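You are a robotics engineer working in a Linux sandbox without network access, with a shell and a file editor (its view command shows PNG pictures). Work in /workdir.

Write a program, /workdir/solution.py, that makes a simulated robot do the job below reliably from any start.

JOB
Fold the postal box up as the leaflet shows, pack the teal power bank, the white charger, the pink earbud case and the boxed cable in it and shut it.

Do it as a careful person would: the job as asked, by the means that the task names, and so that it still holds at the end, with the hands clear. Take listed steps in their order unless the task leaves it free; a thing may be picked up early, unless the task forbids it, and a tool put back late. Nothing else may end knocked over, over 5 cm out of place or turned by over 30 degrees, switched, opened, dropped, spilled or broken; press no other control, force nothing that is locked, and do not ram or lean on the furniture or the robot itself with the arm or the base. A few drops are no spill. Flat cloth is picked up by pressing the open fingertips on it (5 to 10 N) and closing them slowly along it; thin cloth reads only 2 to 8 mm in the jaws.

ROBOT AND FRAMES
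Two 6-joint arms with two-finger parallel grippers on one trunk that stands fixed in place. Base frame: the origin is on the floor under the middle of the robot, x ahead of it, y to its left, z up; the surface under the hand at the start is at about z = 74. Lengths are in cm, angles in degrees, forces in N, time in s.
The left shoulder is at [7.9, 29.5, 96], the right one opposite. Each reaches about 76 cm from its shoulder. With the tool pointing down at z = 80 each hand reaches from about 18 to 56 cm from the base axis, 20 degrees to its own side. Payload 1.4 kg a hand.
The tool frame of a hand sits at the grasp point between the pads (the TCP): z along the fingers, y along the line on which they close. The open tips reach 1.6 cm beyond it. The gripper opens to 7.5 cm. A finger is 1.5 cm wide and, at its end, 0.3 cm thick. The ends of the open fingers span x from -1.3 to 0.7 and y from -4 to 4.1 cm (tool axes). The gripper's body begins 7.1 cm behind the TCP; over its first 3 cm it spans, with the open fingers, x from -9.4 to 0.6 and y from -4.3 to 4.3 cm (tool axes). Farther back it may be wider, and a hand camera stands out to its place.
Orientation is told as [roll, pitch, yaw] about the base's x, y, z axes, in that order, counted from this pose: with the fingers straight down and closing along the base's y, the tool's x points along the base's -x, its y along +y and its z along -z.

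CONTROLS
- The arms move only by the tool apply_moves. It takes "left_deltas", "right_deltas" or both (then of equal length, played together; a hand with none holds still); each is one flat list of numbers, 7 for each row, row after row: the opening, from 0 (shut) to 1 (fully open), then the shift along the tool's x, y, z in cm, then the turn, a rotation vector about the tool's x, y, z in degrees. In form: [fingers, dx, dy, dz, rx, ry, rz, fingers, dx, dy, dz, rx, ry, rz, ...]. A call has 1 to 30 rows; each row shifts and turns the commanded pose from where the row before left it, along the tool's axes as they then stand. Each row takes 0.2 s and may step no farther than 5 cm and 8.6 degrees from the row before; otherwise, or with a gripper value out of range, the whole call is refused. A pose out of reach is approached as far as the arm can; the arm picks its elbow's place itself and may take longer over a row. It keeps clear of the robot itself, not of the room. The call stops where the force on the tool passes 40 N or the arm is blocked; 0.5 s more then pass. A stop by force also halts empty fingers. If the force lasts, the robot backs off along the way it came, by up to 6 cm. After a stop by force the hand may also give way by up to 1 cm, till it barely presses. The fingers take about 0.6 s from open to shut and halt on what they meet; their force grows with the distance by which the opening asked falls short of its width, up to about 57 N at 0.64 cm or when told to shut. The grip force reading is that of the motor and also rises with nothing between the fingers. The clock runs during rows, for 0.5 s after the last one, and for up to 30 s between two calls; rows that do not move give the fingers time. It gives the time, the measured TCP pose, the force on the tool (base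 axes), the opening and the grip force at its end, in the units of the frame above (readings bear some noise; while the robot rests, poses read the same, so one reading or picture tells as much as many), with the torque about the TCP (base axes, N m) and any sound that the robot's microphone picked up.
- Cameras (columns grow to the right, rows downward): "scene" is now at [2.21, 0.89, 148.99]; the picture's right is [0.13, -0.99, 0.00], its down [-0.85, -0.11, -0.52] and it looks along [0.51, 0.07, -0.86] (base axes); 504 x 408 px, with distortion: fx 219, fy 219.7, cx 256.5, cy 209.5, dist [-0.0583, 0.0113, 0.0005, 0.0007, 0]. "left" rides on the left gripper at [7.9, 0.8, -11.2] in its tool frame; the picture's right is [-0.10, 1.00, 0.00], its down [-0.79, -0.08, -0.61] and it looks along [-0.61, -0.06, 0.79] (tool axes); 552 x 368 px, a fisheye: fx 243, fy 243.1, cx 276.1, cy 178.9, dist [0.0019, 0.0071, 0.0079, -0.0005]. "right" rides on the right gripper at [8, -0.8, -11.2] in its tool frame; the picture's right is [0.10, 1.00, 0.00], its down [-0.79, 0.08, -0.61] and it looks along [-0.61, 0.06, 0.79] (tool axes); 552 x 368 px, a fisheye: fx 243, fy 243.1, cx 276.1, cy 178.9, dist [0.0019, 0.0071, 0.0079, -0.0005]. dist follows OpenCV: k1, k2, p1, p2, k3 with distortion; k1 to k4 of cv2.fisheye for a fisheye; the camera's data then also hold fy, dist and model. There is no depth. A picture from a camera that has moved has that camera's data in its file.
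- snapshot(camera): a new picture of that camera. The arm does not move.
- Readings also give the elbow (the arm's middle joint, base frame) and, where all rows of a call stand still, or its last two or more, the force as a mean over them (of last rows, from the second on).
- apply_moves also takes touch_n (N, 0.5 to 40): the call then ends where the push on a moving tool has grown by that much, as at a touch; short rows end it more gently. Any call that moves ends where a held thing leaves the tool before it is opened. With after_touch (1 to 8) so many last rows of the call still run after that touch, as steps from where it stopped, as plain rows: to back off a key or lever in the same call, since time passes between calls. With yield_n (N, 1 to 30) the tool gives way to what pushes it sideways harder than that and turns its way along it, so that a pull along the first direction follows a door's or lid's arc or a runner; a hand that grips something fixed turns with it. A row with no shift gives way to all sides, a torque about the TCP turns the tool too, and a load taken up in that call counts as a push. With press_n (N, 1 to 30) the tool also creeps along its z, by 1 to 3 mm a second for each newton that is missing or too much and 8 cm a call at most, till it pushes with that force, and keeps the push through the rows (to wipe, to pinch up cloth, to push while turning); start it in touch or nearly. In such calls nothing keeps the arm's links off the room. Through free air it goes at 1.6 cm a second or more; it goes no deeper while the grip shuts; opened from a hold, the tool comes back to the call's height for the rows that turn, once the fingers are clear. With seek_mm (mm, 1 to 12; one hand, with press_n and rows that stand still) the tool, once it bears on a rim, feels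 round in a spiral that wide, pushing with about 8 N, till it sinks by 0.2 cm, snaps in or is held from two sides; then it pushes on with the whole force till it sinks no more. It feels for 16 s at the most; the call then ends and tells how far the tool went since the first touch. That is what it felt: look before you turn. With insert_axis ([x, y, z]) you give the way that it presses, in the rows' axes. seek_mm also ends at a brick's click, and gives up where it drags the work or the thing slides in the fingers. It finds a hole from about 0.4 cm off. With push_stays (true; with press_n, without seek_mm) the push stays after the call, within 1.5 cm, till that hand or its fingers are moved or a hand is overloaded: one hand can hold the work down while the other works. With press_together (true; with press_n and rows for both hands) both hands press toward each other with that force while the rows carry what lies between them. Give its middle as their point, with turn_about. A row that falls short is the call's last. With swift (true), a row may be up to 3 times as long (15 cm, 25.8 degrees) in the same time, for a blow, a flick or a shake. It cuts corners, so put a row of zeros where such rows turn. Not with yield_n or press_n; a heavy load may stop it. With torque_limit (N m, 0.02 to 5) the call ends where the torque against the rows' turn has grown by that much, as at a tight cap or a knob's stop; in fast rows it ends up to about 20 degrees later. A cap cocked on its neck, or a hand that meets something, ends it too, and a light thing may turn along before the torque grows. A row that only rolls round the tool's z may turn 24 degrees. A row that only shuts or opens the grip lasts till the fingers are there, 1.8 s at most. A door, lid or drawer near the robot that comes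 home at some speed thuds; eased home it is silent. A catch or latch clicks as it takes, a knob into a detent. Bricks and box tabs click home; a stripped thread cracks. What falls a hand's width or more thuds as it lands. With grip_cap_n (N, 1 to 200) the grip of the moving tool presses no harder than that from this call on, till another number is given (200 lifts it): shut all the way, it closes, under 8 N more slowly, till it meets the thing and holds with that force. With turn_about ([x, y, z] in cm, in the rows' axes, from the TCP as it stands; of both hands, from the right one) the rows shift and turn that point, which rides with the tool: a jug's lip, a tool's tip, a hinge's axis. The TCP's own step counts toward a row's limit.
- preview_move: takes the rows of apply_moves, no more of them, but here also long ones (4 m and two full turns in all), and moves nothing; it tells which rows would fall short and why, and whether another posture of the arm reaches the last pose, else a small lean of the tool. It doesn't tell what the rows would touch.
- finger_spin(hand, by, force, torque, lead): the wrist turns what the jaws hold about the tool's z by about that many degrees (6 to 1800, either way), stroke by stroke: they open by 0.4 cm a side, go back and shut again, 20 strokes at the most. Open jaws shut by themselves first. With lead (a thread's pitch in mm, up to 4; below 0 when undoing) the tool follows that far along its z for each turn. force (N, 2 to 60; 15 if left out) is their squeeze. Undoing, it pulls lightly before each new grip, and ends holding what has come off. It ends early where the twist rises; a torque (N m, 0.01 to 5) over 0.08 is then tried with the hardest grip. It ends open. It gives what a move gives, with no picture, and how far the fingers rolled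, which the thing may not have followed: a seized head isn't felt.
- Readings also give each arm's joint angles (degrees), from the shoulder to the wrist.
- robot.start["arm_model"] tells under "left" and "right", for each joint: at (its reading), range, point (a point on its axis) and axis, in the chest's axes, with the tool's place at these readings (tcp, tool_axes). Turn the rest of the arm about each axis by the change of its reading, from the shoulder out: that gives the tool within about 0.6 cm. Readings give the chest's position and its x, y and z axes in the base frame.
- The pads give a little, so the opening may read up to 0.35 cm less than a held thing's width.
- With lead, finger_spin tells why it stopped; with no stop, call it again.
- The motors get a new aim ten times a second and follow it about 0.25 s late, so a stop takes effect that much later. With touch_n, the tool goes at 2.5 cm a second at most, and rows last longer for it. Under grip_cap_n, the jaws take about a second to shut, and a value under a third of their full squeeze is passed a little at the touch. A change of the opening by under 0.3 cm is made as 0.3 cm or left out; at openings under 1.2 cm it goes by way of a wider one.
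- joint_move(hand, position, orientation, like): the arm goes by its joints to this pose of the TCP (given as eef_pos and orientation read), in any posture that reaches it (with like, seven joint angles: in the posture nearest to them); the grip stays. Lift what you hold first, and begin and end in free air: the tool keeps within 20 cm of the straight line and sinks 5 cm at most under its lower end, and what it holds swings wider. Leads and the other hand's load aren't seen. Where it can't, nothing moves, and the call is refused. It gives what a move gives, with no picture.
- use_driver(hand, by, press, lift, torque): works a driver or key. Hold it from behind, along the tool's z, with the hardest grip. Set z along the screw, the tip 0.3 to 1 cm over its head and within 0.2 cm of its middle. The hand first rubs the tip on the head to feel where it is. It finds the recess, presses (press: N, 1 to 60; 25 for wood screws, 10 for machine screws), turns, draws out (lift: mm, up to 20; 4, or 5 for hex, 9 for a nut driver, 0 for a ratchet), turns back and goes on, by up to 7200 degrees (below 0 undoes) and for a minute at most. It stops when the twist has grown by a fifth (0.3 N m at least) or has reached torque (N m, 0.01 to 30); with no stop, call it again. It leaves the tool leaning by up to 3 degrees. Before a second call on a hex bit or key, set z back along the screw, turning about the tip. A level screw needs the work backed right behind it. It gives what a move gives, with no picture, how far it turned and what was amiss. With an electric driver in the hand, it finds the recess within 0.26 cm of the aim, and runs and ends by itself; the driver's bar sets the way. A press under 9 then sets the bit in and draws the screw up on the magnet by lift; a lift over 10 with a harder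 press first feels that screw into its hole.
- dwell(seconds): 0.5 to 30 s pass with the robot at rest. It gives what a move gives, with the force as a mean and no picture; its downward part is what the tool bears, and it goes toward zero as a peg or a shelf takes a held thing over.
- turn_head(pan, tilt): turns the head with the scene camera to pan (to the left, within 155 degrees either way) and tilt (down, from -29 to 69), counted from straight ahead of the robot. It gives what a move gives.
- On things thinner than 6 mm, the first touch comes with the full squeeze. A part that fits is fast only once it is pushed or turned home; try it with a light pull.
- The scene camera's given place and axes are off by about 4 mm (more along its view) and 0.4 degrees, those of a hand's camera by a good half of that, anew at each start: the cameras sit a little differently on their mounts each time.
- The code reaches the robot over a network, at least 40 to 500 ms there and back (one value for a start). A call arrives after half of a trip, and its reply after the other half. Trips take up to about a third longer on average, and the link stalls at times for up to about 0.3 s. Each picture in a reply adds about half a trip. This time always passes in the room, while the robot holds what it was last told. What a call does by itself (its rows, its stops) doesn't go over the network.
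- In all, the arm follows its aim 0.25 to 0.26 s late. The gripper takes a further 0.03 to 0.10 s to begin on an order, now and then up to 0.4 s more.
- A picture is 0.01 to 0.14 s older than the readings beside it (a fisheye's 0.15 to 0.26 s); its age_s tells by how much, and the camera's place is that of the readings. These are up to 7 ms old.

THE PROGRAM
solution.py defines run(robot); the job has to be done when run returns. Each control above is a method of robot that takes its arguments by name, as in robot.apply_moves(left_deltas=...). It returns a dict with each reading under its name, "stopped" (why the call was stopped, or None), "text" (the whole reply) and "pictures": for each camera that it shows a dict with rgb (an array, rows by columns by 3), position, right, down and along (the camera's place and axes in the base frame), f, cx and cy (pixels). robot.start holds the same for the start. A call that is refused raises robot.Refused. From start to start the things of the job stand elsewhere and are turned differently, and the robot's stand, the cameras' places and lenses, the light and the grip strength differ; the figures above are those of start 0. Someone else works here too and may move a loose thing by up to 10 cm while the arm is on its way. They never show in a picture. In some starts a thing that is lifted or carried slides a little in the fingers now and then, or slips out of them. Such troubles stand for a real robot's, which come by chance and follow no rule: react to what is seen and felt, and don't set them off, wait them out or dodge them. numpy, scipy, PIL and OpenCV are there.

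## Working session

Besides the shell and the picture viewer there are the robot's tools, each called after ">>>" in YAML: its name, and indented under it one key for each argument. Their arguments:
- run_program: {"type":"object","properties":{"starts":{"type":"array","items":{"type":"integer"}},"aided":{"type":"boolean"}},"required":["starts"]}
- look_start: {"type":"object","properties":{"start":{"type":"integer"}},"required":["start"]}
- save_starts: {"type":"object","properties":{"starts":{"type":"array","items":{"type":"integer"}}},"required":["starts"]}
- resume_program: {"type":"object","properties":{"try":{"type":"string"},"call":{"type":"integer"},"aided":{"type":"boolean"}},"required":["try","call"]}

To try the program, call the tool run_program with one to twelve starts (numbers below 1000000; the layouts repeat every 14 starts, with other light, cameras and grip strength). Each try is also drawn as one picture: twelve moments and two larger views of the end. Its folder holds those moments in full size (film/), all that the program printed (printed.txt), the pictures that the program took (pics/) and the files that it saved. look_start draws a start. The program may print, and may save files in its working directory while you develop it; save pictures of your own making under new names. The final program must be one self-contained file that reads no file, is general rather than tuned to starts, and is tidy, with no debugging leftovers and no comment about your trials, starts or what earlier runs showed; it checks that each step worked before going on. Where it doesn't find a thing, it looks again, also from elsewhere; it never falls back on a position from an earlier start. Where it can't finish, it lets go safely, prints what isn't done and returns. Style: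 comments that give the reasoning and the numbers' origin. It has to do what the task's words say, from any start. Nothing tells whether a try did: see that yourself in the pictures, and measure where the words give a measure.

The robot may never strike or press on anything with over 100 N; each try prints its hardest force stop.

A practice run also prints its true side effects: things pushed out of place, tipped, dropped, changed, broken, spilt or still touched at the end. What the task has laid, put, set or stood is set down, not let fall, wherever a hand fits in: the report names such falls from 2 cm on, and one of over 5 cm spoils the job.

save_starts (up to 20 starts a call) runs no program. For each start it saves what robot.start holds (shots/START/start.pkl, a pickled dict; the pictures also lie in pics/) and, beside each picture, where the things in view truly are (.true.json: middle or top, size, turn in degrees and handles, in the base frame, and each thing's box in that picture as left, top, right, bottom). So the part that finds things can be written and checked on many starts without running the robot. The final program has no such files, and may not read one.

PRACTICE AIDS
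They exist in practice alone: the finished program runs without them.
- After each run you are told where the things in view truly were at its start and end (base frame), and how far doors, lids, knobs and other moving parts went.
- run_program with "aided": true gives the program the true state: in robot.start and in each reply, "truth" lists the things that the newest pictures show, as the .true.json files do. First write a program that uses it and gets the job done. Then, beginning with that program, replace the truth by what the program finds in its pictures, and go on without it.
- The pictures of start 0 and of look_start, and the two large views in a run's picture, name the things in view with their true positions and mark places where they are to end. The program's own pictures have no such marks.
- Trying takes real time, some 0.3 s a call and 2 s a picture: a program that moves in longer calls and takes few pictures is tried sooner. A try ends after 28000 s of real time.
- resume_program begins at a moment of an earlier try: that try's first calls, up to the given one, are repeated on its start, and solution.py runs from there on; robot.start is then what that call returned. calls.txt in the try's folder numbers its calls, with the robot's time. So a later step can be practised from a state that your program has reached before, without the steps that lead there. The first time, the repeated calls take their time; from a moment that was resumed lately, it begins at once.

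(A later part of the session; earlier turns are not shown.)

```bash
cd /workdir && echo "#### 34"; awk '/== stock call 787/{f=1} f' runs/110_start34/detail.txt | cut -c1-220 | head -120
```

```text
#### 34
== stock call 787
  v73 l c790 0.93 at 38.7,-6.7,-0 err[-1.  -0.  -0.4] [2.  4.5 1.7] [-0.3  2.1 -1. ]
   item teal  [0.86, 0.87] [ 42.2 -10.   74.3] 180 [42.9, -9.9, 75.3] 180 
   item white [0.25] NO [60.8, 15.6, 75.7] 95 
   item pink  [] NO [68.2, 16.1, 75.7] 95 
   item boxed [] NO [76.2, 16.8, 75.6] 95 
   item white [0.82, -0.51, -0.34] [61.8 15.3 74.7] 95 [60.8, 15.6, 75.7] 95 
   item pink  [0.79] [69.3 16.8 74.7] 99 [68.2, 16.1, 75.7] 95 
   item boxed [0.82] [77.4 17.5 74.7] 95 [76.2, 16.8, 75.6] 95 
   item white [0.8] [60.4 14.8 74.7] -83 [60.8, 15.6, 75.7] 95 
   item white [0.7] [60.5 14.8 74.7] 97 [60.8, 15.6, 75.7] 95 
== stock call 802
  v78 l c805 0.93 at 38.9,-6.6,-0 err[-0.8  0.1 -0.3] [2.  4.4 1.6] [-0.3  2.1 -1. ]
   item teal  [0.88, 0.88] [42.4 -9.9 74.3] 0 [42.9, -9.9, 75.3] 180 
   item white [0.38] NO [50.5, 14.6, 75.7] 95 
   item pink  [] NO [68.2, 16.1, 75.7] 95 
   item boxed [] NO [76.2, 16.8, 75.6] 95 
   item white [0.73, -0.47, -0.29] [50.9 14.5 74.7] -87 [50.5, 14.6, 75.7] 95 
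   item pink  [0.79] [68.9 16.8 74.7] 97 [68.2, 16.1, 75.7] 95 
   item boxed [0.82] [77.  17.4 74.7] 97 [76.2, 16.8, 75.6] 95 
   item white [0.73] [50.4 14.7 74.7] 94 [50.5, 14.6, 75.7] 95 
   STOP travel<stow<pack stopped in row 5 (left hand): the held thing left the tool; the commanded pose is now the measured one
== stock call 819
  v82 l c824 0.94 at 38.7,-6.7,-0 err[-1.  -0.  -0.4] [2.  4.5 1.7] [-0.3  2.1 -1. ]
   item teal  [0.86, 0.86] [ 42.2 -10.   74.3] -1 [42.9, -9.9, 75.3] 180 
   item white [0.3] NO [47.7, 10.0, 75.8] -45 90
   item pink  [] NO [68.2, 16.1, 75.7] 95 
   item boxed [] NO [76.2, 16.8, 75.6] 95 
   item white [0.38, -0.49, -0.34] NO [47.7, 10.0, 75.8] -45 90
   item pink  [0.8] [69.2 16.8 74.7] -82 [68.2, 16.1, 75.7] 95 
   item boxed [0.83] [77.4 17.4 74.7] 96 [76.2, 16.8, 75.6] 95 
   item white [-0.04, -0.07, 0.26] NO [47.7, 10.0, 75.8] -45 90
   item white [0.23, -0.19, -0.17] NO [47.7, 10.0, 75.8] -45 90
   item white [0.24, 0.17, 0.17] NO [47.7, 10.0, 75.8] -45 90
   item pink  [0.94] [67.9 16.1 74.7] 96 [68.2, 16.1, 75.7] 95 
   item pink  [0.87] [68.  15.9 74.7] 96 [68.2, 16.1, 75.7] 95 
== stock call 846
  v90 l c849 0.93 at 38.8,-6.6,-0 err[-0.9  0.1 -0.3] [2.  4.4 1.6] [-0.3  2.1 -0.9]
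   item teal  [0.87, 0.87] [42.3 -9.9 74.3] 0 [42.9, -9.9, 75.3] 180 
   item white [0.36] NO [47.7, 10.0, 75.8] -45 90
   item pink  [] NO [52.5, 14.5, 75.7] 95 
   item boxed [] NO [76.2, 16.8, 75.6] 95 
   item white [0.36, -0.58, -0.42] NO [47.7, 10.0, 75.8] -45 90
   item pink  [0.88] [53.7 14.8 74.7] -87 [52.5, 14.5, 75.7] 95 
   item boxed [0.95, 0.95] [78.8 16.7 74.7] 94 [76.2, 16.8, 75.6] 95 
   item white [-0.05, -0.0, 0.25] NO [47.7, 10.0, 75.8] -45 90
   item white [0.21, -0.23, -0.24] NO [47.7, 10.0, 75.8] -45 90
   item white [0.29, 0.2, 0.2] NO [47.7, 10.0, 75.8] -45 90
   item pink  [0.78] [52.5 15.7 74.7] -88 [52.5, 14.5, 75.7] 95 
   item pink  [0.81] [52.5 15.7 74.7] 97 [52.5, 14.5, 75.7] 95 
  v98 l c874 0.90 at 38.9,-6.5,-0 err[-0.8  0.2 -0.2] [2.2 4.3 1.6] [-0.3  2.1 -1.1]
== stock call 880
  v99 l c883 0.92 at 38.6,-6.5,-1 err[-1.1  0.  -0.9] [2.  4.4 1.8] [-0.3  2.1 -1. ]
   item teal  [0.87, 0.86] [42.1 -9.9 74.3] -1 [42.8, -9.8, 75.3] 179 
   item white [0.27] NO [47.7, 10.0, 75.8] -45 90
   item pink  [0.82] [35.1 -2.3 74.3] -6 [36.1, -2.6, 75.3] 178 
   item boxed [] NO [76.2, 16.8, 75.6] 95 
   item white [0.36, -0.6, -0.49] NO [47.7, 10.0, 75.8] -45 90
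   item boxed [0.85] [77.7 17.3 74.7] 95 [76.2, 16.8, 75.6] 95 
   item white [-0.09, -0.06, 0.25] NO [47.7, 10.0, 75.8] -45 90
   item white [0.22, -0.24, -0.26] NO [47.7, 10.0, 75.8] -45 90
   item white [0.21, 0.19, 0.19] NO [47.7, 10.0, 75.8] -45 90
   item boxed [0.65] [77.2 18.3 74.7] 100 [76.2, 16.8, 75.6] 95 
== stock call 902
  v106 l c905 0.93 at 38.7,-6.4,-1 err[-1.   0.1 -0.9] [2.  4.3 1.6] [-0.3  2.1 -1. ]
   item teal  [0.85, 0.86] [42.3 -9.8 74.3] -1 [42.8, -9.8, 75.3] 179 
   item white [0.35] NO [47.7, 10.0, 75.8] -45 90
   item pink  [0.79] [35.2 -2.2 74.3] 175 [36.1, -2.6, 75.3] 178 
   item boxed [] NO [61.6, 14.3, 75.6] 96 
   item white [0.38, -0.57, -0.54] NO [47.7, 10.0, 75.8] -45 90
   item boxed [0.88] [62.3 15.1 74.7] 96 [61.6, 14.3, 75.6] 96 
   item white [-0.06, -0.06, 0.2] NO [47.7, 10.0, 75.8] -45 90
   item white [0.21, -0.12, -0.27] NO [47.7, 10.0, 75.8] -45 90
   item white [0.23, 0.25, 0.25] NO [47.7, 10.0, 75.8] -45 90
   item boxed [0.74, 0.71] [61.1 14.5 74.7] 97 [61.6, 14.3, 75.6] 96 
   item boxed [0.84, 0.83] [61.  14.4 74.7] 97 [61.6, 14.3, 75.6] 96 
== stock call 927
  v114 l c930 0.93 at 38.8,-6.4,-1 err[-0.9  0.1 -0.8] [1.9 4.4 1.6] [-0.3  2.1 -1. ]
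   item teal  [0.88, 0.87] [42.3 -9.8 74.3] -1 [42.8, -9.8, 75.3] 179 
   item white [0.4] NO [46.5, 9.9, 75.8] 6 90
   item pink  [0.8] [35.3 -2.2 74.3] -5 [36.1, -2.6, 75.3] 178 
   item boxed [] NO [50.7, 13.3, 75.6] 96 
   item white [0.24, -0.6, -0.5] NO [46.5, 9.9, 75.8] 6 90
   item boxed [0.87] [51.3 14.1 74.7] 95 [50.7, 13.3, 75.6] 96 
   item white [-0.06, -0.02, 0.18] NO [46.5, 9.9, 75.8] 6 90
   item white [0.23, -0.19, -0.25] NO [46.5, 9.9, 75.8] 6 90
   item white [0.26, 0.25, 0.28] NO [46.5, 9.9, 75.8] 6 90
   item boxed [0.87] [50.6 14.4 74.7] 96 [50.7, 13.3, 75.6] 96 
  v121 l c954 0.80 at 39.0,-6.1,-1 err[-0.7  0.4 -0.7] [2.3 4.6 1.6] [-0.3  2.1 -1.1]
== stock call 960
  v122 l c963 0.92 at 38.8,-6.3,-1 err[-0.9  0.2 -0.7] [2.  4.3 1.6] [-0.3  2.1 -1. ]
   item teal  [0.87, 0.87] [42.4 -9.7 74.3] -1 [42.8, -9.8, 75.3] 179 
   item white [0.3] NO [46.5, 9.9, 75.8] 6 90
   item pink  [0.83] [35.4 -2.2 74.3] -6 [36.1, -2.6, 75.3] 178 
   item boxed [0.96] [43.2 -3.  74.3] -2 [43.6, -3.3, 75.2] 179 
   item white [0.46, -0.68, -0.52] NO [46.5, 9.9, 75.8] 6 90
   item white [-0.08, -0.0, 0.43] [76.9  2.2 74. ] 6 [46.5, 9.9, 75.8] 6 90
   STOP travel<home_in<draw_nearer left hand OOR: row 20 (row 20: the arm is stretched; short by 1.7 cm and 4.0 degrees)
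   item white [-0.11, 0.15] NO [46.5, 9.9, 75.8] 6 90
== stock call 972
   STOP travel<take_stock<pack stopped in row 4 (left hand): the arm was blocked; the commanded pose is now the measured one
  v127 l c977 0.00 at 38.8,-6.3,-1 err[-0.9  0.2 -0.7] [-0.7  4.8  1.6] [-0.3  2.1 -1. ]
SETBACK the box does not look as it should 977
   STOP travel<park<let_go left hand OOR: row 2 (row 2: joint 3 at its end ; short by 2.6 cm and 6.0 degrees)
   STOP travel<park<survey left hand OOR: row 2 (row 2: joint 3 at its end ; short by 2.5 cm and 6.0 degrees)
  v128 s c989 0.90 at 39.3,-5.5,-1 err[-0.4  1.  -1.2]
  v129 r c992 0.84 at 39.5,-5.5,-1 err[-0.2  1.  -1.1] [-1.4  2.9  0.3] [-0.2  0.1 -0.1]
== stock call 993
   STOP travel<take_stock<pack left hand OOR: row 2 (row 2: joint 3 at its end ; short by 3.0 cm and 7.0 degrees)
  v130 l c998 0.00 at 39.5,-5.5,-1 err[-0.2  1.  -1.1] [-0.7  4.8  1.6] [-0.3  2.1 -1. ]
SETBACK the box does not look as it should 998
   STOP shift<let_go<run left hand OOR: row 2 (row 2: the arm is stretched; short by 1.3 cm and 0.0 degrees)
   STOP travel<park<let_go left hand OOR: row 2 (row 2: joint 3 at its end ; short by 2.5 cm and 6.0 degrees)
   STOP travel<park<survey left hand OOR: row 2 (row 2: joint 3 at its end ; short by 2.3 cm and 6.0 degrees)
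  v131 s c1010 0.90 at 39.3,-5.5,-1 err[-0.4  1.  -1.3]
  v132 r c1013 0.81 at 39.4,-5.4,-1 err[-0.3  1.1 -1.3] [-1.2  3.1  0.4] [-0.2  0.  -0. ]
== stock call 1014
   STOP travel<take_stock<pack left hand OOR: row 2 (row 2: joint 3 at its end ; short by 3.0 cm and 7.0 degrees)
  v133 l c1019 0.00 at 39.4,-5.4,-1 err[-0.3  1.1 -1.3] [-0.7  4.8  1.6] [-0.3  2.1 -1. ]
SETBACK the box does not look as it should 1019
```

```bash
cd /workdir && echo "#### 36"; awk '/== bring call 361/{f=1} f' runs/110_start36/detail.txt | cut -c1-220 | head -50;  echo "#### 40"; awk '/== bring call 695/{f=1} f' runs/110_start40/detail.txt | cut -c1-200 | head -62
```

```text
#### 36
== bring call 361
  v28 r c364 0.88 at 37.6,-20.0,-13 err[-0.2  0.1 -0.1] [-2.7 -0.3  2.4] [ 0.1 -0.2  0.4]
  v29 r c373 0.89 at 40.3,-19.2,0 err[-0.1 -0.   0.2] [-2.8 -0.4  2.6] [ 0.1 -0.2  0.4]
  v30 l c380 0.82 at 40.3,-19.2,0 err[-0.5  0.1  1.2] [-4.  -2.1  1.3] [-1.8 -0.6  1.2]
== front ears call 380
   STOP push_ear<fold_front_ears<run left hand OOR: row 11 (row 11: the arm can't take that pose from this posture; short by 0.7 cm and 0.0 degrees
   STOP settle<push_ear<fold_front_ears left hand OOR: row 2 (row 2: the arm can't take that pose from this posture; short by 1.2 cm and 1.0 degrees)
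pushed 0,-0,-0  | 84,72 | 52,-0 [-1.8  3.7] [-1. -0.  1.] w0.0 g37 [41.1, -19.5] 0
  v31 l c388 0.85 at 40.3,-19.2,0 err[-0.8  0.3  2.2] [-4.  -2.2  2.7] [-2.3 -0.5  0.9] near front ear 41/40
   STOP push_ear<fold_front_ears<run left hand OOR: row 9 (row 9: the arm can't take that pose from this posture; short by 1.1 cm and 0.0 degrees)
   STOP settle<push_ear<fold_front_ears left hand OOR: row 1 (row 1: the arm can't take that pose from this posture; short by 0.7 cm and 0.0 degrees)
pushed 0,-0,-0  | 84,72 | 52,-0 [0.3 3.7] [-0. -0.  1.] w0.0 g39 [41.1, -19.4] 0
   STOP push_ear<fold_front_ears<run left hand OOR: row 1 (row 1: the arm can't take that pose from this posture; short by 1.2 cm and 1.0 degrees)
  v32 l c396 0.84 at 40.3,-19.2,0 err[-0.8  0.2  2.2] [-3.7 -1.2  4. ] [-0.7 -1.   0.1] near front ear 51/51
pushed 0,-0,-0  | 84,72 | 53,-0 [-3.1  3.1] [-1.  1.  1.] w0.0 g38 [41.0, -19.4] 0
  v33 l c405 0.89 at 40.3,-19.2,0 err[-0.7  0.2  1.2] [-4.  -2.3  2.5] [-2.  -0.5  1. ] near front ear 54/53
SETBACK the near front ear does not stay in 405
  v34 s c416 0.90 at 41.7,-20.8,-2 err[ 0.7 -1.4 -0.7] near side 60/71
  v35 r c419 0.87 at 41.3,-19.7,-2 err[ 0.3 -0.3 -0.7] [-2.7 -1.3  2.4] [ 0.2 -0.4  0.5]
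== bring call 419
  v36 r c422 0.89 at 40.9,-19.4,-2 err[-0.1  0.  -0.8] [-2.6 -0.3  2.4] [ 0.1 -0.2  0.4]
  v37 l c429 0.88 at 40.9,-19.4,-2 err[-0.3  0.1  0.2] [-4.  -2.3  1.3] [-1.1 -0.3  0.9]
== front ears call 429
   STOP push_ear<fold_front_ears<run left hand OOR: row 9 (row 9: the arm can't take that pose from this posture; short by 0.7 cm and 0.0 degrees)
   STOP settle<push_ear<fold_front_ears left hand OOR: row 1 (row 1: the arm can't take that pose from this posture; short by 0.9 cm and 0.0 degrees)
pushed 0,-0,-0  | 85,72 | 53,-0 [1.1 2.7] [ 0. -1. -0.] w0.0 g36 [41.2, -19.5] 0
   STOP push_ear<fold_front_ears<run left hand OOR: row 1 (row 1: the arm can't take that pose from this posture; short by 1.6 cm and 1.0 degrees)
  v38 l c437 0.76 at 40.9,-19.4,-2 err[-0.3  0.1  0.2] [-4.  -1.4  2.7] [-1.1 -0.2  0.1] near front ear 52/53
   STOP push_ear<fold_front_ears<run left hand OOR: row 8 (row 8: the arm can't take that pose from this posture; short by 0.9 cm and 0.0 degrees)
   STOP settle<push_ear<fold_front_ears left hand OOR: row 1 (row 1: the arm can't take that pose from this posture; short by 0.8 cm and 0.0 degrees)
pushed 0,-0,-0  | 85,72 | 82,-0 [1.3 3. ] [-0.  2.  1.] w0.0 g36
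   STOP push_ear<fold_front_ears<run left hand OOR: row 1 (row 1: the arm can't take that pose from this posture; short by 2.2 cm and 1.0 degrees)
  v39 l c445 0.73 at 40.9,-19.4,-2 err[-0.3  0.1  0.2] [-3.7 -1.3  2.6] [-0.3 -0.7 -0. ] near front ear 80/78
pushed -0,0,0  | 84,72 | 33,-0 [-2.2  3.9] [-1.  2.  1.] w0.0 g36 [41.3, -19.5] 0
  v40 l c454 0.81 at 40.9,-19.4,-2 err[-0.4  0.1  0.2] [-3.8 -2.3  1.4] [-1.5 -0.5  1.1] near front ear 81/33 far front ear 1/-0
   STOP push_ear<fold_front_ears<run left hand OOR: row 5 (row 5: the arm is stretched; short by 1.1 cm and 0.0 degrees)
   STOP push_ear<fold_front_ears<run stopped in row 4 (left hand): the arm was blocked; the commanded pose is now the measured one
far side from 70.0 d5.2 z0.1 r3: S0 w7.1~71; r11: S2 w6.8~82; r19: S-0 w6.4~92; r27: S4 w6.0 N27~101; r33: S5 w5.7~108; r33: S4 w5.3~112; r33: S3 w5.0~116; r34: S2 w4.6~120; r34: S2 w4.3~124; r34: S-1 w4.0~130; r33: S0 w
#### 40
== bring call 695
  v54 r c698 0.88 at 37.6,-16.0,18 err[ 0.6  0.1 -0.4] [ 2.3 -3.  -6.5] [-0.1  0.   0.1]
  v55 r c707 0.87 at 39.9,-14.0,2 err[ 0.8 -0.  -0.5] [ 2.4 -2.7 -6.5] [-0.1  0.   0.1]
  v56 l c714 0.94 at 39.9,-14.0,2 err[ 0.6 -0.5 -0.5] [ 3.8 -2.7 -2.4] [ 1.4 -0.7 -0.3]
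== front ears call 714
pushed 0,-0,-0  | 88,74 | 130,-0 [-2.1  3. ] [-0.  2.  0.] w0.0 g41 [39.3, -13.5] 0
  v57 l c723 0.92 at 39.9,-14.0,2 err[ 0.6 -0.5 -0.5] [ 3.8 -3.  -2.2] [ 1.1 -0.7 -0.5] near front ear 66/66
pushed 0,-0,-0  | 88,70 | 66,122 [-2.   3.6] [-3.  3.  1.] w0.0 g44
  v58 l c732 0.91 at 39.9,-14.0,2 err[ 0.6 -0.5 -0.5] [ 3.8 -3.  -2.3] [ 1.1 -0.8 -0.6] far side 76/70 far front ear 71/62
nudged 0,-0,-0  | 88,75 | 66,62 [-2.4  7.2] [-0. -0.  0.] w0.0 g44
== bring call 738
  v59 r c741 0.87 at 40.0,-13.6,2 err[ 0.7 -0.1 -0. ] [ 2.4 -2.6 -6.5] [-0.1 -0.   0.2] far front ear 71/62
  v60 l c748 0.89 at 40.0,-13.6,2 err[ 0.6 -0.3 -1. ] [ 3.8 -2.9 -2.5] [ 1.3 -0.5 -0.4] near side 76/82 far front ear 71/62
== front call 748
under 1,-0,-0  | 70,75 | 66,62 [5.5 5.8] [-0.  1.  0.] w5.0 g0 [38.9, -13.3] 11
up 76,8,7  | 83,66 | 87,83 [0.3 7.1] [-1.  3.  0.] w1.0 g1 [39.4, -13.2] 2
  v61 l c763 0.75 at 40.0,-13.6,2 err[ 0.5 -0.4 -1. ] [ 3.7 -3.4 -1.4] [ 1.  -0.8 -0.7] front wall 38/38 near front ear 66/89 far side 76/66 far front ear 71/62
looked 38,1,1  | 92,66 | 89,62 [9.2 9.6] [-0.  0.  1.] w7.5 g0 [39.5, -13.2] 0
hooked 90,54,13  | 92,73 | 90,112 [-3.9  6.6] [-2.  4.  4.] w5.3 g0
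down 90,68,33  | 92,89 | 90,111 [-4.2  4.2] [-1.  1.  8.] w4.6 g0
down 90,69,62  | 92,87 | 90,93 [-4.   2.2] [ 1. -1.  3.] w4.2 g0
down 90,70,82 tab -2.94 | 92,88 | 90,92 [-3.   0.9] [-1. -2.  3.] w3.1 g1
pinched 90,66,114 tab -0.63 | 92,88 | 90,90 [-0.8  0.9] [ 3. -4. -4.] w0.8 g58 [39.5, -13.0] 0
slid 0 90,66,114 tab -0.63 | 92,88 | 90,90 [-0.6  0.5] [-0.  0. 15.] w0.9 g17 [39.5, -12.9] 0
slid 0 90,66,114 tab -0.63 | 92,88 | 90,90 [-0.5 -0. ] [-1. -0. 20.] w0.9 g18
pinched 90,61,118 tab -0.64 | 92,88 | 90,90 [-0.6  2. ] [ 2. -4. -1.] w0.8 g58 [39.5, -12.7] 0
slid 0 90,61,118 tab -0.64 | 92,88 | 90,90 [-0.5  1.4] [ 1. -1. 15.] w0.9 g17 [39.5, -12.8] 0
slid 0 90,62,118 tab -0.63 | 92,88 | 90,90 [-0.4  0.9] [-0. -1. 18.] w0.9 g17
pinched 90,60,120 tab -0.64 | 92,88 | 90,90 [-0.5  1.9] [ 2. -4. -0.] w0.8 g53 [39.6, -12.7] 1
slid 0 90,61,119 tab -0.65 | 92,88 | 90,90 [-0.5  1.4] [ 1. -2. 14.] w0.9 g14 [39.6, -12.7] 0
slid 0 90,61,118 tab -0.63 | 92,88 | 90,90 [-0.4  1. ] [ 0. -0. 22.] w0.9 g21
let go 51,37,68  | 92,78 | 88,78 [-3.3  9.2] [ 2. -2. -0.] w7.5 g0 [39.8, -12.3] 1
  v62 l c829 0.77 at 40.0,-13.6,2 err[ 0.2 -1.3 -2. ] [ 3.  -3.5 -4.5] [ 0.6 -1.6 -0.4] wall top 48/37 inner wall 62/68 near front ear 66/78 far side 84/78 far front ear 71/78
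== bring call 831
  v63 r c834 0.85 at 40.6,-12.5,3 err[ 0.8 -0.2 -0.9] [ 2.2 -3.1 -6.7] [-0.1 -0.   0.1] wall top 47/37 inner wall 61/68 near front ear 67/78 far front ear 71/78
  v64 r c843 0.85 at 39.5,-13.6,2 err[ 0.6 -0.1 -0.1] [ 2.4 -1.9 -6.7] [-0.1 -0.   0.2] wall top 45/37 inner wall 60/68 near front ear 67/77 far front ear 71/76
  v65 l c850 0.74 at 39.5,-13.6,2 err[ 0.7 -0.3 -1.1] [ 3.8 -3.  -2.4] [ 1.5 -0.8 -0.5] wall top 43/37 inner wall 58/68 near front ear 67/80
== front call 850
hooked 65,34,64  | 92,76 | 89,85 [-4.5  6. ] [-1.  2. -1.] w6.4 g1 [38.9, -13.2] 0
down 73,20,89  | 92,83 | 89,90 [-3.6  3.9] [-1.  2.  5.] w4.7 g12
down 71,18,95  | 92,85 | 89,87 [-3.3  3. ] [-2.  2. 24.] w4.7 g53
down 71,19,96  | 92,86 | 89,87 [-2.9  2.2] [-2.  0. 30.] w4.7 g53
pinched 65,21,96  | 92,87 | 89,87 [-2.6  2.9] [-3.  2. 28.] w4.7 g52
let go 51,27,71  | 91,74 | 88,75 [-3.4  9.2] [ 1. -1. -2.] w7.5 g0 [39.3, -12.7] 2
  v66 l c880 0.76 at 39.5,-13.6,2 err[ 0.2 -0.9 -1.1] [ 3.1 -3.7 -4.3] [ 0.5 -1.2 -0.3] wall top 46/27 inner wall 57/71 near front ear 67/78 far side 81/74
== bring call 884
  v67 r c887 0.85 at 40.1,-12.8,3 err[ 0.8 -0.1 -0. ] [ 2.6 -2.5 -6.7] [-0.1 -0.   0.2] wall top 45/27 inner wall 56/71 near front ear 67/78
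  v68 l c894 0.76 at 40.1,-12.8,3 err[ 0.8 -0.3 -1. ] [ 3.8 -2.9 -1.9] [ 1.4 -0.9 -0.6] wall top 42/27 inner wall 54/71 near front ear 67/81
== front call 894
hooked 67,27,64  | 92,73 | 89,84 [-4.6  6.2] [-1.  2. -0.] w6.4 g0 [39.4, -12.4] 0
down 65,26,61  | 92,72 | 89,80 [-2.9  3.4] [1. 1. 2.] w4.5 g2
down 66,26,56  | 92,72 | 89,80 [-2.4  1.8] [-1.  2.  2.] w4.0 g1
down 69,23,43  | 92,71 | 89,82 [-1.5  0.7] [0. 3. 3.] w3.0 g3
pinched 90,-9,14  | 92,70 | 90,90 [-0.9  2.1] [ 0. -0. 16.] w0.5 g58 [39.4, -12.5] 0
slid 0 90,-8,15  | 92,70 | 90,90 [-0.5  1.3] [-1.  1. 30.] w0.5 g19
slid 0 90,-10,16  | 92,70 | 90,90 [-0.4  1.1] [-2.  3. 38.] w0.5 g19
pinched 88,-4,8  | 92,70 | 90,89 [-0.6  2.3] [ 1. -1.  2.] w0.2 g58 [39.6, -12.4] 0
let go 51,2,32  | 92,69 | 90,72 [-3.6  9.5] [ 1. -1. -0.] w7.5 g0
  v69 l c936 0.74 at 40.1,-12.8,3 err[ 0.5 -0.4 -0. ] [ 3.3 -3.5 -3.3] [ 0.7 -0.6 -0.2] wall top 28/2 inner wall 8/32 near front ear 67/78 far side 77/69
SETBACK the front wall does not lock 940
  v70 s c948 0.89 at 39.8,-12.1,4 err[0.2 0.3 0.6] near side 68/78 near front ear 69/78
  v71 r c951 0.91 at 40.2,-12.3,4 err[0.6 0.1 0.6] [ 2.9 -2.4 -5.8] [-0.2  0.1  0.3] wall top 31/2 inner wall 8/32 near front ear 69/78
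```

```bash
cd /workdir && for d in runs/0[6-9]* runs/10*; do f=$d/calls.txt; echo "$(basename $d) $(date -r $f +%d_%H:%M) n=$(wc -l < $f) $(grep -m1 -i -o 'resum.*' $d/printed.txt $f | head -1 | cut -c1-60) $(head -1 $d/detail.txt 2>/dev/null | cut -c1-40)"; done | awk '{print}' | grep -v -E '^(09[7-9]|10[0-4])_' | tail -50; ls runs/110_start31; head -5 runs/110_start31/calls.txt
```

```text
075_start0 01_00:00 n=2005  
076_start0 01_00:00 n=2010  
077_start0 01_00:00 n=1996  
078_start0 01_00:00 n=571    v1 s 0.94 at 41.6,-12.8,-4 err[-0.5  0
078_start2 01_00:00 n=632    v1 s 0.94 at 35.8,-11.1,22 err[-0.1  0
078_start6 01_00:00 n=1219    v1 s 0.82 at 45.5,-14.7,2 err[-0.3  0.
079_start0 01_00:00 n=39    v1 s 0.94 at 41.6,-12.8,-4 err[-0.5  0
079_start13 01_00:00 n=22    v1 s 1.00 at 37.0,-4.8,2 err[0.8 0.7 0
079_start2 01_00:00 n=22    v1 s 0.94 at 35.8,-11.1,22 err[-0.1  0
079_start5 01_00:00 n=22    v1 s 0.82 at 49.7,-18.7,-22 err[ 0.6  
079_start6 01_00:00 n=22    v1 s 0.82 at 45.5,-14.7,2 err[-0.3  0.
079_start9 01_00:00 n=45    v1 s 0.89 at 45.1,-13.2,-6 err[ 0.4 -0
080_start0 01_00:00 n=185    v1 s 0.94 at 41.6,-12.8,-4 err[-0.5  0
080_start13 01_00:00 n=179    v1 s 1.00 at 37.0,-4.8,2 err[0.8 0.7 0
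080_start2 01_00:00 n=181    v1 s 0.94 at 35.8,-11.1,22 err[-0.1  0
080_start6 01_00:00 n=143    v1 s 0.82 at 45.5,-14.7,2 err[-0.3  0.
081_start0 01_00:00 n=253    v1 s 0.94 at 41.6,-12.8,-4 err[-0.5  0
081_start13 01_00:00 n=226    v1 s 1.00 at 37.0,-4.8,2 err[0.8 0.7 0
081_start2 01_00:00 n=227    v1 s 0.94 at 35.9,-11.1,22 err[-0.   0
081_start5 01_00:00 n=244    v1 s 0.82 at 49.7,-18.7,-22 err[ 0.6  
081_start6 01_00:00 n=182    v1 s 0.82 at 45.5,-14.7,2 err[-0.3  0.
081_start9 01_00:00 n=264    v1 s 0.89 at 45.1,-13.2,-6 err[ 0.4 -0
082_start0 01_00:00 n=537    v1 s 0.94 at 41.6,-12.8,-4 err[-0.5  0
082_start11 01_00:00 n=515    v1 s 0.79 at 52.6,-20.4,-7 err[ 0.1  0
082_start2 01_00:00 n=513    v1 s 0.94 at 35.9,-11.1,22 err[-0.   0
082_start6 01_00:00 n=767    v1 s 0.82 at 45.5,-14.7,2 err[-0.3  0.
082_start8 01_00:00 n=523    v1 s 0.76 at 38.0,-21.1,-13 err[ 0.6  
082_start9 01_00:00 n=1384    v1 s 0.89 at 45.1,-13.2,-6 err[ 0.4 -0
083_start9 01_00:00 n=28     STOP run<<module><_run_code stopped i
084_start0 01_00:00 n=291    v1 s 0.94 at 41.6,-12.8,-4 err[-0.5  0
084_start2 01_00:00 n=224    v1 s 0.94 at 35.9,-11.1,22 err[-0.   0
084_start6 01_00:00 n=555    v1 s 0.83 at 45.5,-14.7,2 err[-0.3  0.
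084_start9 01_00:00 n=487    v1 s 0.89 at 45.1,-13.2,-6 err[ 0.4 -0
085_start9 01_00:00 n=502  == near front ear call 348
086_start9 01_00:00 n=518  == front call 420
087_start9 01_00:00 n=521  == front call 420
088_start9 01_00:00 n=529  2.4 88,81,81 tab -2.15 | 91,88 | 90,90 [
089_start9 01_00:00 n=505  pinched 90,72,108 tab -0.63 | 91,88 | 90
090_start9 01_00:00 n=610  == take call 514
091_start9 01_00:00 n=670  == take call 514
092_start0 01_00:00 n=501  
093_start9 01_00:00 n=841  under 14,-1,0 | 0,0 | 91?,92? [ 0. -2.  
094_start9 01_00:00 n=809  under 13,-1,0 | 0,0 | 90,91? [ 0. -1. -0
095_start9 01_00:00 n=793  under -1,-1,0 | 0,0 | 91,91? [-0. -1. -1
096_start9 01_00:00 n=984  == pack call 802
105_start17 01_00:00 n=505  == bring call 432
106_start18 01_00:00 n=483  == bring call 347
107_start17 01_00:00 n=507  == bring call 432
108_start17 01_00:00 n=520  == bring call 432
109_start18 01_00:00 n=458  == bring call 347
calls.txt
detail.txt
film
film.png
i055.pkl
i056.pkl
i057.pkl
i060.pkl
i061.pkl
i062.pkl
i065.pkl
i066.pkl
i067.pkl
i069.pkl
i070.pkl
i071.pkl
i074.pkl
i075.pkl
i076.pkl
i078.pkl
i079.pkl
i080.pkl
i083.pkl
pics
printed.txt
solution.py
states.txt
v001.jpg
v001.pkl
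v002.jpg
v002.pkl
v003.jpg
v003.pkl
v004.jpg
v004.pkl
v005.jpg
v005.pkl
v006.jpg
v006.pkl
v007.jpg
v007.pkl
v008.jpg
v008.pkl
v009.jpg
v009.pkl
v010.jpg
v010.pkl
v011.jpg
v011.pkl
v012.jpg
v012.pkl
v013.jpg
v013.pkl
v014.jpg
v014.pkl
v015.jpg
v015.pkl
v016.jpg
v016.pkl
v017.jpg
v017.pkl
v018.jpg
v018.pkl
v019.jpg
v019.pkl
v020.jpg
v020.pkl
v021.jpg
v021.pkl
v022.jpg
v022.pkl
v023.jpg
v023.pkl
v024.jpg
v024.pkl
v025.jpg
v025.pkl
v026.jpg
v026.pkl
v027.jpg
v027.pkl
v028.jpg
v028.pkl
v029.jpg
v029.pkl
v030.jpg
v030.pkl
v031.jpg
v031.pkl
v032.jpg
v032.pkl
v033.jpg
v033.pkl
v034.jpg
v034.pkl
v035.jpg
v035.pkl
v036.jpg
v036.pkl
v037.jpg
v037.pkl
v038.jpg
v038.pkl
v039.jpg
v039.pkl
v040.jpg
v040.pkl
v041.jpg
v041.pkl
v042.jpg
v042.pkl
v043.jpg
v043.pkl
v044.jpg
v044.pkl
v045.jpg
v045.pkl
v046.jpg
v046.pkl
v047.jpg
v047.pkl
v048.jpg
v048.pkl
v049.jpg
v049.pkl
v050.jpg
v050.pkl
v051.jpg
v051.pkl
v052.jpg
v052.pkl
v053.jpg
v053.pkl
v054.jpg
v054.pkl
v058.jpg
v058.pkl
v059.jpg
v059.pkl
v063.jpg
v063.pkl
v064.jpg
v064.pkl
v068.jpg
v068.pkl
v072.jpg
v072.pkl
v073.jpg
v073.pkl
v077.jpg
v077.pkl
v081.jpg
v081.pkl
v082.jpg
v082.pkl
v084.jpg
v084.pkl
v085.jpg
v085.pkl
v086.jpg
v086.pkl
v087.jpg
v087.pkl
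v088.jpg
v088.pkl
v089.jpg
v089.pkl
v090.jpg
v090.pkl
v091.jpg
v091.pkl
v092.jpg
v092.pkl
v093.jpg
v093.pkl
v094.jpg
v094.pkl
v095.jpg
v095.pkl
v096.jpg
v096.pkl
1 1.8 s apply_moves
2 4.9 s apply_moves
3 6.1 s dwell
4 6.3 s snapshot
5 11.7 s apply_moves
```

```bash
cd /workdir && sed -n 1,105p src/a_geom.py; sed -n 1,110p src/b_see.py
```

```text
import copy
import re

import cv2
import numpy as np
from scipy import ndimage
from scipy.spatial import distance
from scipy.spatial.transform import Rotation

# ---------------------------------------------------------------- geometry

X, Y, Z = np.eye(3)
TABLE = 74.0            # height of the work surface, as the task gives it
TIP = 1.6               # the fingertips reach this far beyond the TCP
SPAN = 7.5              # full opening of the gripper
DOWN = np.diag([-1., 1., -1.])      # tool axes at orientation [0, 0, 0]
SHOULDER = {'left': np.array([6., 30., 96.]), 'right': np.array([6., -30., 96.])}


def sin(deg):
    return np.sin(np.radians(deg))


def cos(deg):
    return np.cos(np.radians(deg))


def unit(v):
    return v / np.maximum(np.linalg.norm(v, axis=-1, keepdims=True), 1e-9)


def turn(vector):
    """Rotation matrix of a rotation vector given in degrees."""
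    return Rotation.from_rotvec(vector, degrees=True).as_matrix()


def turn_of(matrix):
    return Rotation.from_matrix(matrix).as_rotvec(degrees=True)


def wrist(hand, p, R):
    """The wrist's centre, from the first joint's axis (lengths from arm_model)."""
    return p - 16.63 * R[:, 2] - 4.4 * R[:, 0] - SHOULDER[hand]


def joints(hand, p, R):
    """Joint angles for a tool pose, the reach that the arm has left (cm), and each joint's
    line as a point and an axis."""
    side = 1 if hand == 'right' else -1
    w, z = wrist(hand, p, R), R[:, 2]
    out = unit(w * [1, 1, 0])
    across = np.cross(Z, out)
    pitch = np.degrees(np.arctan2(z @ out, z[2])) % 360
    sway = np.degrees(np.arcsin(np.clip(z @ across, -1, 1)))
    x, h = w @ out - 2 - 7.38 * sin(pitch), w[2] - 7.38 * cos(pitch)
    upper, fore, far = 26.4, 25.22, np.hypot(x, h)
    bend = np.degrees(np.arccos(np.clip((far**2 - upper**2 - fore**2) / (2 * upper * fore), -1, 1)))
    lift = np.degrees(np.arctan2(x, h) - np.arctan2(fore * sin(bend), upper + fore * cos(bend)))
    front = cos(pitch) * out - sin(pitch) * Z
    roll = np.degrees(np.arctan2(front @ R[:, 1], front @ R[:, 0]))
    angles = [side * np.degrees(np.arctan2(w[1], w[0])), lift, bend + 13.75,
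              pitch - lift - bend - 13.75, 90 - side * sway, -side * roll]
    points = [0 * Z, 2 * out, (2 + upper * sin(lift)) * out + upper * cos(lift) * Z, (2 + x) * out + h * Z, w, w]
    return np.array(angles), upper + fore - far, (SHOULDER[hand] + points, np.array([Z, across, across, across, front, z]))


def pushing(hand, p, R, point, force):
    """The pose to ask for so that the soft arm stays at (p, R) while its `point` exerts `force`."""
    points, axes = joints(hand, p, R)[2]
    torques = np.sum(axes * np.cross(point - points, force), axis=1) / 100
    # degrees per N m, from the lag of the readings behind the command under load
    spins = axes * (torques * [0.16, 0.14, 0.17, 1.9, 1.9, 1.9])[:, None]
    return p + np.radians(np.cross(spins, p - points).sum(axis=0)), turn(spins.sum(axis=0)) @ R


def ease(hand, p, R):
    """Degrees between a pose and the nearest joint limit; negative if out of reach."""
    q, spare, _ = joints(hand, p, R)
    if spare <= 0:
        return 5 * spare
    return min(np.min(q - [-148, -88, 14, -88, 2, -118]), np.min([173, 118, 175, 88, 178, 118] - q))


# Balls that stand for an arm where the robot keeps the two apart, fitted to preview_move's
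# answers: link (0 forearm, 1 wrist, 2 hand), centre in that link's axes, radius.
BALLS = np.array([(0, -2.8, 5.6, 2, 1.9), (0, -8, 0, 4, 3.5), (0, 1.7, 0, -1.1, 4.7), (1, -5.4, 0, -3.1, 3.2),
                  (1, 0.4, 0, 6.7, 3.4), (1, -1.9, 0, -0.4, 3.6), (2, -4.7, 0, -15.1, 3.3), (2, -8, 0, -9.6, 2.6),
                  (2, -6.7, 5.3, -9, 1.2), (2, -6.7, -5.3, -9, 1.2), (2, -2.6, 0, -6.3, 2.8), (2, 0, 0, 0.5, 1.3),
                  (2, 8.5, 0, -12, 2), (2, 3.9, 0, -12, 1.2)])


def balls(hand, p, R):
    points, axes = joints(hand, p, R)[2]
    links = [(points[k], np.c_[a, axes[1], np.cross(a, axes[1])])
             for k in (3, 4) for a in [unit(points[k] - points[k - 1])]] + [(p, R)]
    return np.array([links[int(b[0])][0] + links[int(b[0])][1] @ b[1:4] for b in BALLS])


def gap(one, other):
    """Room (cm) between an arm's balls and the other arm's, the robot's table-high base and
    the arm's own post; the last two are fitted like the balls, but only to 2 cm."""
    x, y, z = one.T
    base = np.hypot(np.maximum(x - 16.8, 0), np.maximum(z - 86.6, 0))
    post = np.hypot(np.hypot(x - 3.8, abs(y) - 30), np.maximum(z - 96, 0)) - 7.3
    return np.min(np.c_[distance.cdist(one, other) - BALLS[:, 4], base - 1, post - 1] - BALLS[:, 4:])

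# ---------------------------------------------------------------- the blank
# Its own frame: origin on the table under the middle of the floor panel, u across (away
# from the robot), v along it toward the front wall, z up. Sizes in cm, read off rectified
# pictures of the flat blank. A panel: parent, a point of its crease, outward way, outline.

CARD = 0.27
FRONT, BACK, HIGH = 8.64, -8.68, 4.95       # the floor's creases; the height of the lid's


def mirrored(half):
    return half + [(-u, v) for u, v in reversed(half)]


PANELS = {
    'floor': (None, (0, 0), (0, 1), mirrored([(9.15, -8.68), (9.15, 8.64)])),
    'front wall': ('floor', (0, 8.64), (0, 1), mirrored([(9.3, 8.64), (9.3, 13.44)])),
    'wall top': ('front wall', (0, 13.44), (0, 1), mirrored([(9.0, 13.44), (9.0, 14.12)])),
    'inner wall': ('wall top', (0, 14.12), (0, 1), mirrored(
        [(9.0, 14.12), (8.67, 18.62), (6.8, 18.62), (6.6, 18.95), (3.6, 18.95), (3.4, 18.62)])),
    'back wall': ('floor', (0, -8.68), (0, -1), mirrored([(9.3, -8.68), (9.3, -13.49)])),
    'lid': ('back wall', (0, -13.49), (0, -1), mirrored([(8.85, -13.49), (8.85, -29.8)])),
    'tuck': ('lid', (0, -29.8), (0, -1), mirrored([(8.35, -29.8), (7.1, -33.9)])),
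}
for _end, _s in (('near', -1), ('far', 1)):
    for _name, _parent, _crease, _out, _outline in (
            ('side', 'floor', (9.15, 0), (_s, 0), [(9.15, -8.4), (14.0, -8.4), (14.0, 8.3), (9.15, 8.3)]),
            ('front ear', _end + ' side', (11.6, 8.31), (0, 1),
             [(9.6, 8.3), (13.85, 8.3), (13.85, 12.1), (12.8, 14.2), (9.6, 14.2)]),
            ('back ear', _end + ' side', (11.6, -8.31), (0, -1),
             [(9.6, -8.4), (13.85, -8.4), (13.85, -12.0), (12.8, -14.0), (9.6, -14.0)]),
            ('wing', 'lid', (8.74, -22.5), (_s, 0),
             [(8.74, -14.15), (10.25, -14.9), (11.25, -16.0), (12.7, -18.6), (12.7, -27.67), (8.74, -29.1)])):
        PANELS[f'{_end} {_name}'] = (_parent, (_s * _crease[0], _crease[1]), _out,
                                     [(_s * u, v) for u, v in _outline])


def rim(outline, step=0.7):
    """Points round a flat outline, at half the card's thickness, and their tangents."""
    corners = np.array([(u, v, CARD / 2) for u, v in outline])
    points, tangents = [], []
    for a, b in zip(corners, np.roll(corners, -1, axis=0)):
        n = max(1, round(np.linalg.norm(b - a) / step))
        points += [a + (b - a) * (i + 0.5) / n for i in range(n)]
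        tangents += [unit(b - a)] * n
    return np.array(points), np.array(tangents)


RIMS = {name: rim(panel[3]) for name, panel in PANELS.items()}
OWNER = np.concatenate([[name] * len(RIMS[name][0]) for name in PANELS])
SPLITS = np.flatnonzero(OWNER[1:] != OWNER[:-1]) + 1
CREASED = np.concatenate([abs((RIMS[name][0][:, :2] - crease) @ out) < 0.12 for name, (_, crease, out, _) in PANELS.items()])
FLAT_RIMS = np.concatenate([points for points, _ in RIMS.values()])
# a crease counts once, with its flap
DOUBLE = (OWNER == 'floor') | ~CREASED & (distance.cdist(FLAT_RIMS, FLAT_RIMS[CREASED & (OWNER != 'floor')]).min(axis=1) < 0.36)

# The things to pack. Length, width and height (of the charger, without its prongs) and how much
# of each corner is cut off; then the place on the box's floor: u, v and the heading of the long
# side. The places keep clear of the wings and the tuck flap, which come down inside the walls,
# and leave gaps for the fingers. Last, the hue as a window of angles, and the least saturation.
ITEMS = {'teal power bank': ((9.2, 5.6, 2.0, 0.5), (2.7, -3.3, 180), (165, 199, 0.35)),
         'white charger': ((5.4, 3.6, 2.0, 0.3), (-5., -2.9, 90), None),
         'pink earbud case': ((5.6, 4.4, 2.1, 0.9), (-4., 3.9, 180), (300, 355, 0.22)),
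         'boxed cable': ((7.0, 4.8, 1.8, 0.), (3.5, 3.2, 180), (69, 100, 0.5))}
TRAY = 0.7              # the tray's height


def about(axis, angle):
    return turn(np.multiply.outer(angle, axis))


class Blank:
    """Where the blank is believed to lie, how far each crease is bent, and how far it is
    tipped over the floor's front edge. With arrays for numbers it is many guesses at once."""

    def __init__(self, x, y, yaw, bent=None, tilt=0.):
        self.x, self.y, self.yaw, self.tilt = x, y, yaw, tilt
        self.bent = dict(bent or dict.fromkeys(PANELS, 0.))
        self.R = about(Z, yaw) @ about(-X, tilt)
        self.origin = np.stack([x, y, TABLE + 0 * x], -1) + FRONT * (about(Z, yaw) - self.R)[..., 1]

    def axes(self):
        return self.R

    def world(self, point):
        return np.asarray(point, float) @ self.R.T + self.origin

    def local(self, point):
        return (point - self.origin) @ self.R

    def frames(self):
        """For each panel, the turn and shift that take flat coordinates to the base frame."""
        frames = {None: (self.R, self.origin)}
        for name, (parent, crease, out, _) in PANELS.items():
            R, t = frames[parent]
            pivot, bend = np.array([*crease, CARD / 2]), about([out[1], -out[0], 0], self.bent[name])
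            frames[name] = (R @ bend, t + (R @ (pivot - bend @ pivot)[..., None])[..., 0])
        return frames

    def rims(self):
        """The points of all panels' rims, their tangents and the panels' normals, in the base frame."""
        frames, parts = self.frames(), []
        for name, (points, tangents) in RIMS.items():
            R, t = frames[name][0].swapaxes(-1, -2), frames[name][1][..., None, :]
            parts.append((points @ R + t, tangents @ R, (0 * points + Z) @ R))
        return [np.concatenate(part, axis=-2) for part in zip(*parts)]

    def hides(self, eye, points):
        """Whether some panel stands between the eye and each point."""
        hidden, frames = np.zeros(len(points), bool), self.frames()
```

```bash
cd /workdir && ls runs/110_start28/film runs/110_start28/pics | head -30; ls runs/110_start28/pics | tail -100 | tr '\n' ' '; grep -h -A3 -E "^(near|far) wing" runs/110_start{28,31,34,39}/detail.txt | cut -c1-160
```

```text
runs/110_start28/film:
00_0s.png
01_86s.png
02_265s.png
03_560s.png
04_777s.png
05_1095s.png
06_1141s.png
07_1157s.png
08_1185s.png
09_1195s.png
10_1275s.png
11_1319s.png

runs/110_start28/pics:
000_left.json
000_left.png
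000_right.json
000_right.png
000_scene.json
000_scene.png
005_scene.json
005_scene.png
009_right.json
009_right.png
012_right.json
012_right.png
025_right.json
025_right.png
051_right.json
898_scene.json 898_scene.png 899_left.json 899_left.png 900_right.json 900_right.png 902_scene.json 902_scene.png 903_left.json 903_left.png 904_right.json 904_right.png 906_scene.json 906_scene.png 907_left.json 907_left.png 908_right.json 908_right.png 912_scene.json 912_scene.png 913_left.json 913_left.png 914_right.json 914_right.png 918_left.json 918_left.png 919_scene.json 919_scene.png 920_left.json 920_left.png 921_right.json 921_right.png 926_left.json 926_left.png 927_scene.json 927_scene.png 928_left.json 928_left.png 929_right.json 929_right.png 937_scene.json 937_scene.png 938_left.json 938_left.png 939_right.json 939_right.png 941_scene.json 941_scene.png 942_left.json 942_left.png 943_right.json 943_right.png 945_scene.json 945_scene.png 946_left.json 946_left.png 947_right.json 947_right.png 949_scene.json 949_scene.png 950_left.json 950_left.png 951_right.json 951_right.png 955_scene.json 955_scene.png 956_left.json 956_left.png 957_right.json 957_right.png 961_left.json 961_left.png 962_scene.json 962_scene.png 963_left.json 963_left.png 964_right.json 964_right.png 973_scene.json 973_scene.png 976_right.json 976_right.png 980_right.json 980_right.png 983_left.json 983_left.png 987_scene.json 987_scene.png 988_left.json 988_left.png 989_right.json 989_right.png 995_left.json 995_left.png 996_scene.json 996_scene.png 997_left.json 997_left.png 998_right.json 998_right.png far wing 0 to 178 (1, 10) 2
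  v51 r c608 0.79 at 39.6,-4.4,-45 t19 err[-0.4 -0.   0. ] [-0.7 -2.3 -2.6] [-0.2  0.1  0.1]
  closed 0.2
  v52 r c619 0.81 at 39.4,-5.5,-45 t19 err[-0.4 -0.7 -0.6] [ 4.  -1.3 -2.8] [-0.2  0.2  0.1] lid 2/7 tuck 0/-6 far wing 92/88
--
near wing 0 to 178 (1, 10) 4
  v53 r c622 0.82 at 40.9,-6.5,-45 t20 err[ 1.2 -1.8 -1.3] [ 4.6  0.9 -2.3] [-0.3  0.2  0. ] tuck 0/-6
  closed 0.2
  v54 r c633 0.80 at 40.8,-5.8,-46 t18 err[ 0.5 -1.3  0.6] [ 0.7 -4.6 -1.3] [-0.3  0.1  0.2] tuck 0/-6 near wing 90/88
--
far wing 0 to 178 (1, 10) 4
  v48 r c587 0.80 at 38.9,-5.6,-47 t18 err[ 0.3 -0.8  0.2] [-1.2  1.  -1.7] [0.1 0.  0.2]
  closed 0.2
  v49 r c599 0.78 at 38.8,-5.4,-46 t19 err[ 0.1 -0.4 -0.2] [-1.4  0.6 -2. ] [0.2 0.  0.1] back wall 24/33 lid 18/6 tuck 0/-6 far wing 104/87
--
near wing 0 to 178 (1, 10) 4
  v50 r c602 0.74 at 39.0,-4.9,-47 t18 err[ 0.5  0.1 -0.7] [-2.  -2.3 -2. ] [ 0.1 -0.   0.2] back wall 24/33 lid 16/6 tuck 0/-6 near wing 6/0
  closed 0.2
  v51 r c613 0.81 at 39.1,-6.1,-47 t20 err[ 0.1 -0.9  3.6] [-5.3 -1.1  0.8] [ 0.1  0.1 -0. ] tuck 0/-6 near wing 83/82 far wing 96/87
--
far wing 0 to 178 (1, 10) 4
  v61 r c719 0.76 at 39.4,-5.9,-45 t18 err[-0.4 -0.7  1.1] [1.5 2.8 0.4] [-0.2  0.2 -0.1]
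  closed 0.2
  v62 r c730 0.70 at 39.1,-4.8,-45 t20 err[-0.5  0.4 -1.4] [-0.9  5.3  0.2] [-0.1  0.  -0.2] far wing 94/87
--
near wing 0 to 178 (1, 10) 4
  v63 r c733 0.78 at 37.9,-4.0,-46 t18 err[-1.8  1.2 -2.1] [-4.9  1.4 -0.5] [-0.  -0.  -0.2]
  closed 0.2
  v64 r c744 0.76 at 39.0,-5.6,-47 t20 err[-0.6 -0.3  0.7] [-4.8  3.1  1.8] [-0.1  0.1 -0.3] near wing 85/84
--
far wing 0 to 178 (1, 10) 3
  v56 r c690 0.75 at 38.9,-8.7,-46 t19 err[-0.2 -0.2 -0.1] [ 0.  -0.6 -4.6] [ 0.1 -0.1  0.2]
  closed 0.2
  v57 r c701 0.76 at 39.2,-9.1,-45 t18 err[ 0.4 -0.4 -1.4] [ 3.  -0.1 -4.6] [ 0.  -0.1  0.2] lid 0/6 far wing 91/88
--
near wing 0 to 178 (1, 10) 4
  v58 r c704 0.70 at 39.9,-9.6,-46 t19 err[ 1.1 -0.9 -1. ] [ 2.   1.5 -3.7] [-0.  -0.   0.1]
  closed 0.2
  v59 r c715 0.77 at 39.8,-9.8,-47 t19 err[ 0.6 -1.2  1.6] [-0.6 -2.5 -1.9] [-0.  -0.   0.1] near wing 87/85
```

```bash
cd /workdir && grep -n snapshot runs/110_start28/calls.txt | awk '$1+0>775 && $1+0<822' | tr '\n' ' '; ls runs/110_start28/pics/8[0-4]*_scene.png | tr '\n' ' '; python - <<'E'
import cv2,glob,numpy as np
f=sorted(glob.glob('runs/110_start28/pics/8[0-9][0-9]_scene.png'))
f=[x for x in f if 815<int(x.split('/')[-1][:3])<875][:6]
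ims=[cv2.resize(cv2.imread(x)[130:300,170:400],None,fx=2.4,fy=2.4,interpolation=cv2.INTER_CUBIC) for x in f]
print(f)
cv2.imwrite('tmp/o.png',np.vstack([np.hstack(ims[:3]),np.hstack(ims[3:6])]))
E
```

```text
781:781 1105.1 s snapshot 782:782 1107.3 s snapshot 783:783 1107.6 s snapshot 784:784 1107.9 s snapshot 792:792 1116.8 s snapshot 793:793 1117.1 s snapshot 794:794 1117.4 s snapshot 796:796 1119.0 s snapshot 797:797 1119.3 s snapshot 798:798 1119.6 s snapshot 800:800 1121.3 s snapshot 801:801 1121.6 s snapshot 802:802 1121.9 s snapshot 804:804 1123.5 s snapshot 805:805 1123.8 s snapshot 806:806 1124.1 s snapshot 810:810 1127.1 s snapshot 811:811 1127.4 s snapshot 812:812 1127.7 s snapshot 816:816 1133.1 s snapshot 817:817 1135.0 s snapshot 818:818 1135.2 s snapshot 819:819 1135.6 s snapshot runs/110_start28/pics/831_scene.png runs/110_start28/pics/842_scene.png ['runs/110_start28/pics/831_scene.png', 'runs/110_start28/pics/842_scene.png', 'runs/110_start28/pics/852_scene.png', 'runs/110_start28/pics/856_scene.png', 'runs/110_start28/pics/860_scene.png', 'runs/110_start28/pics/864_scene.png']
```

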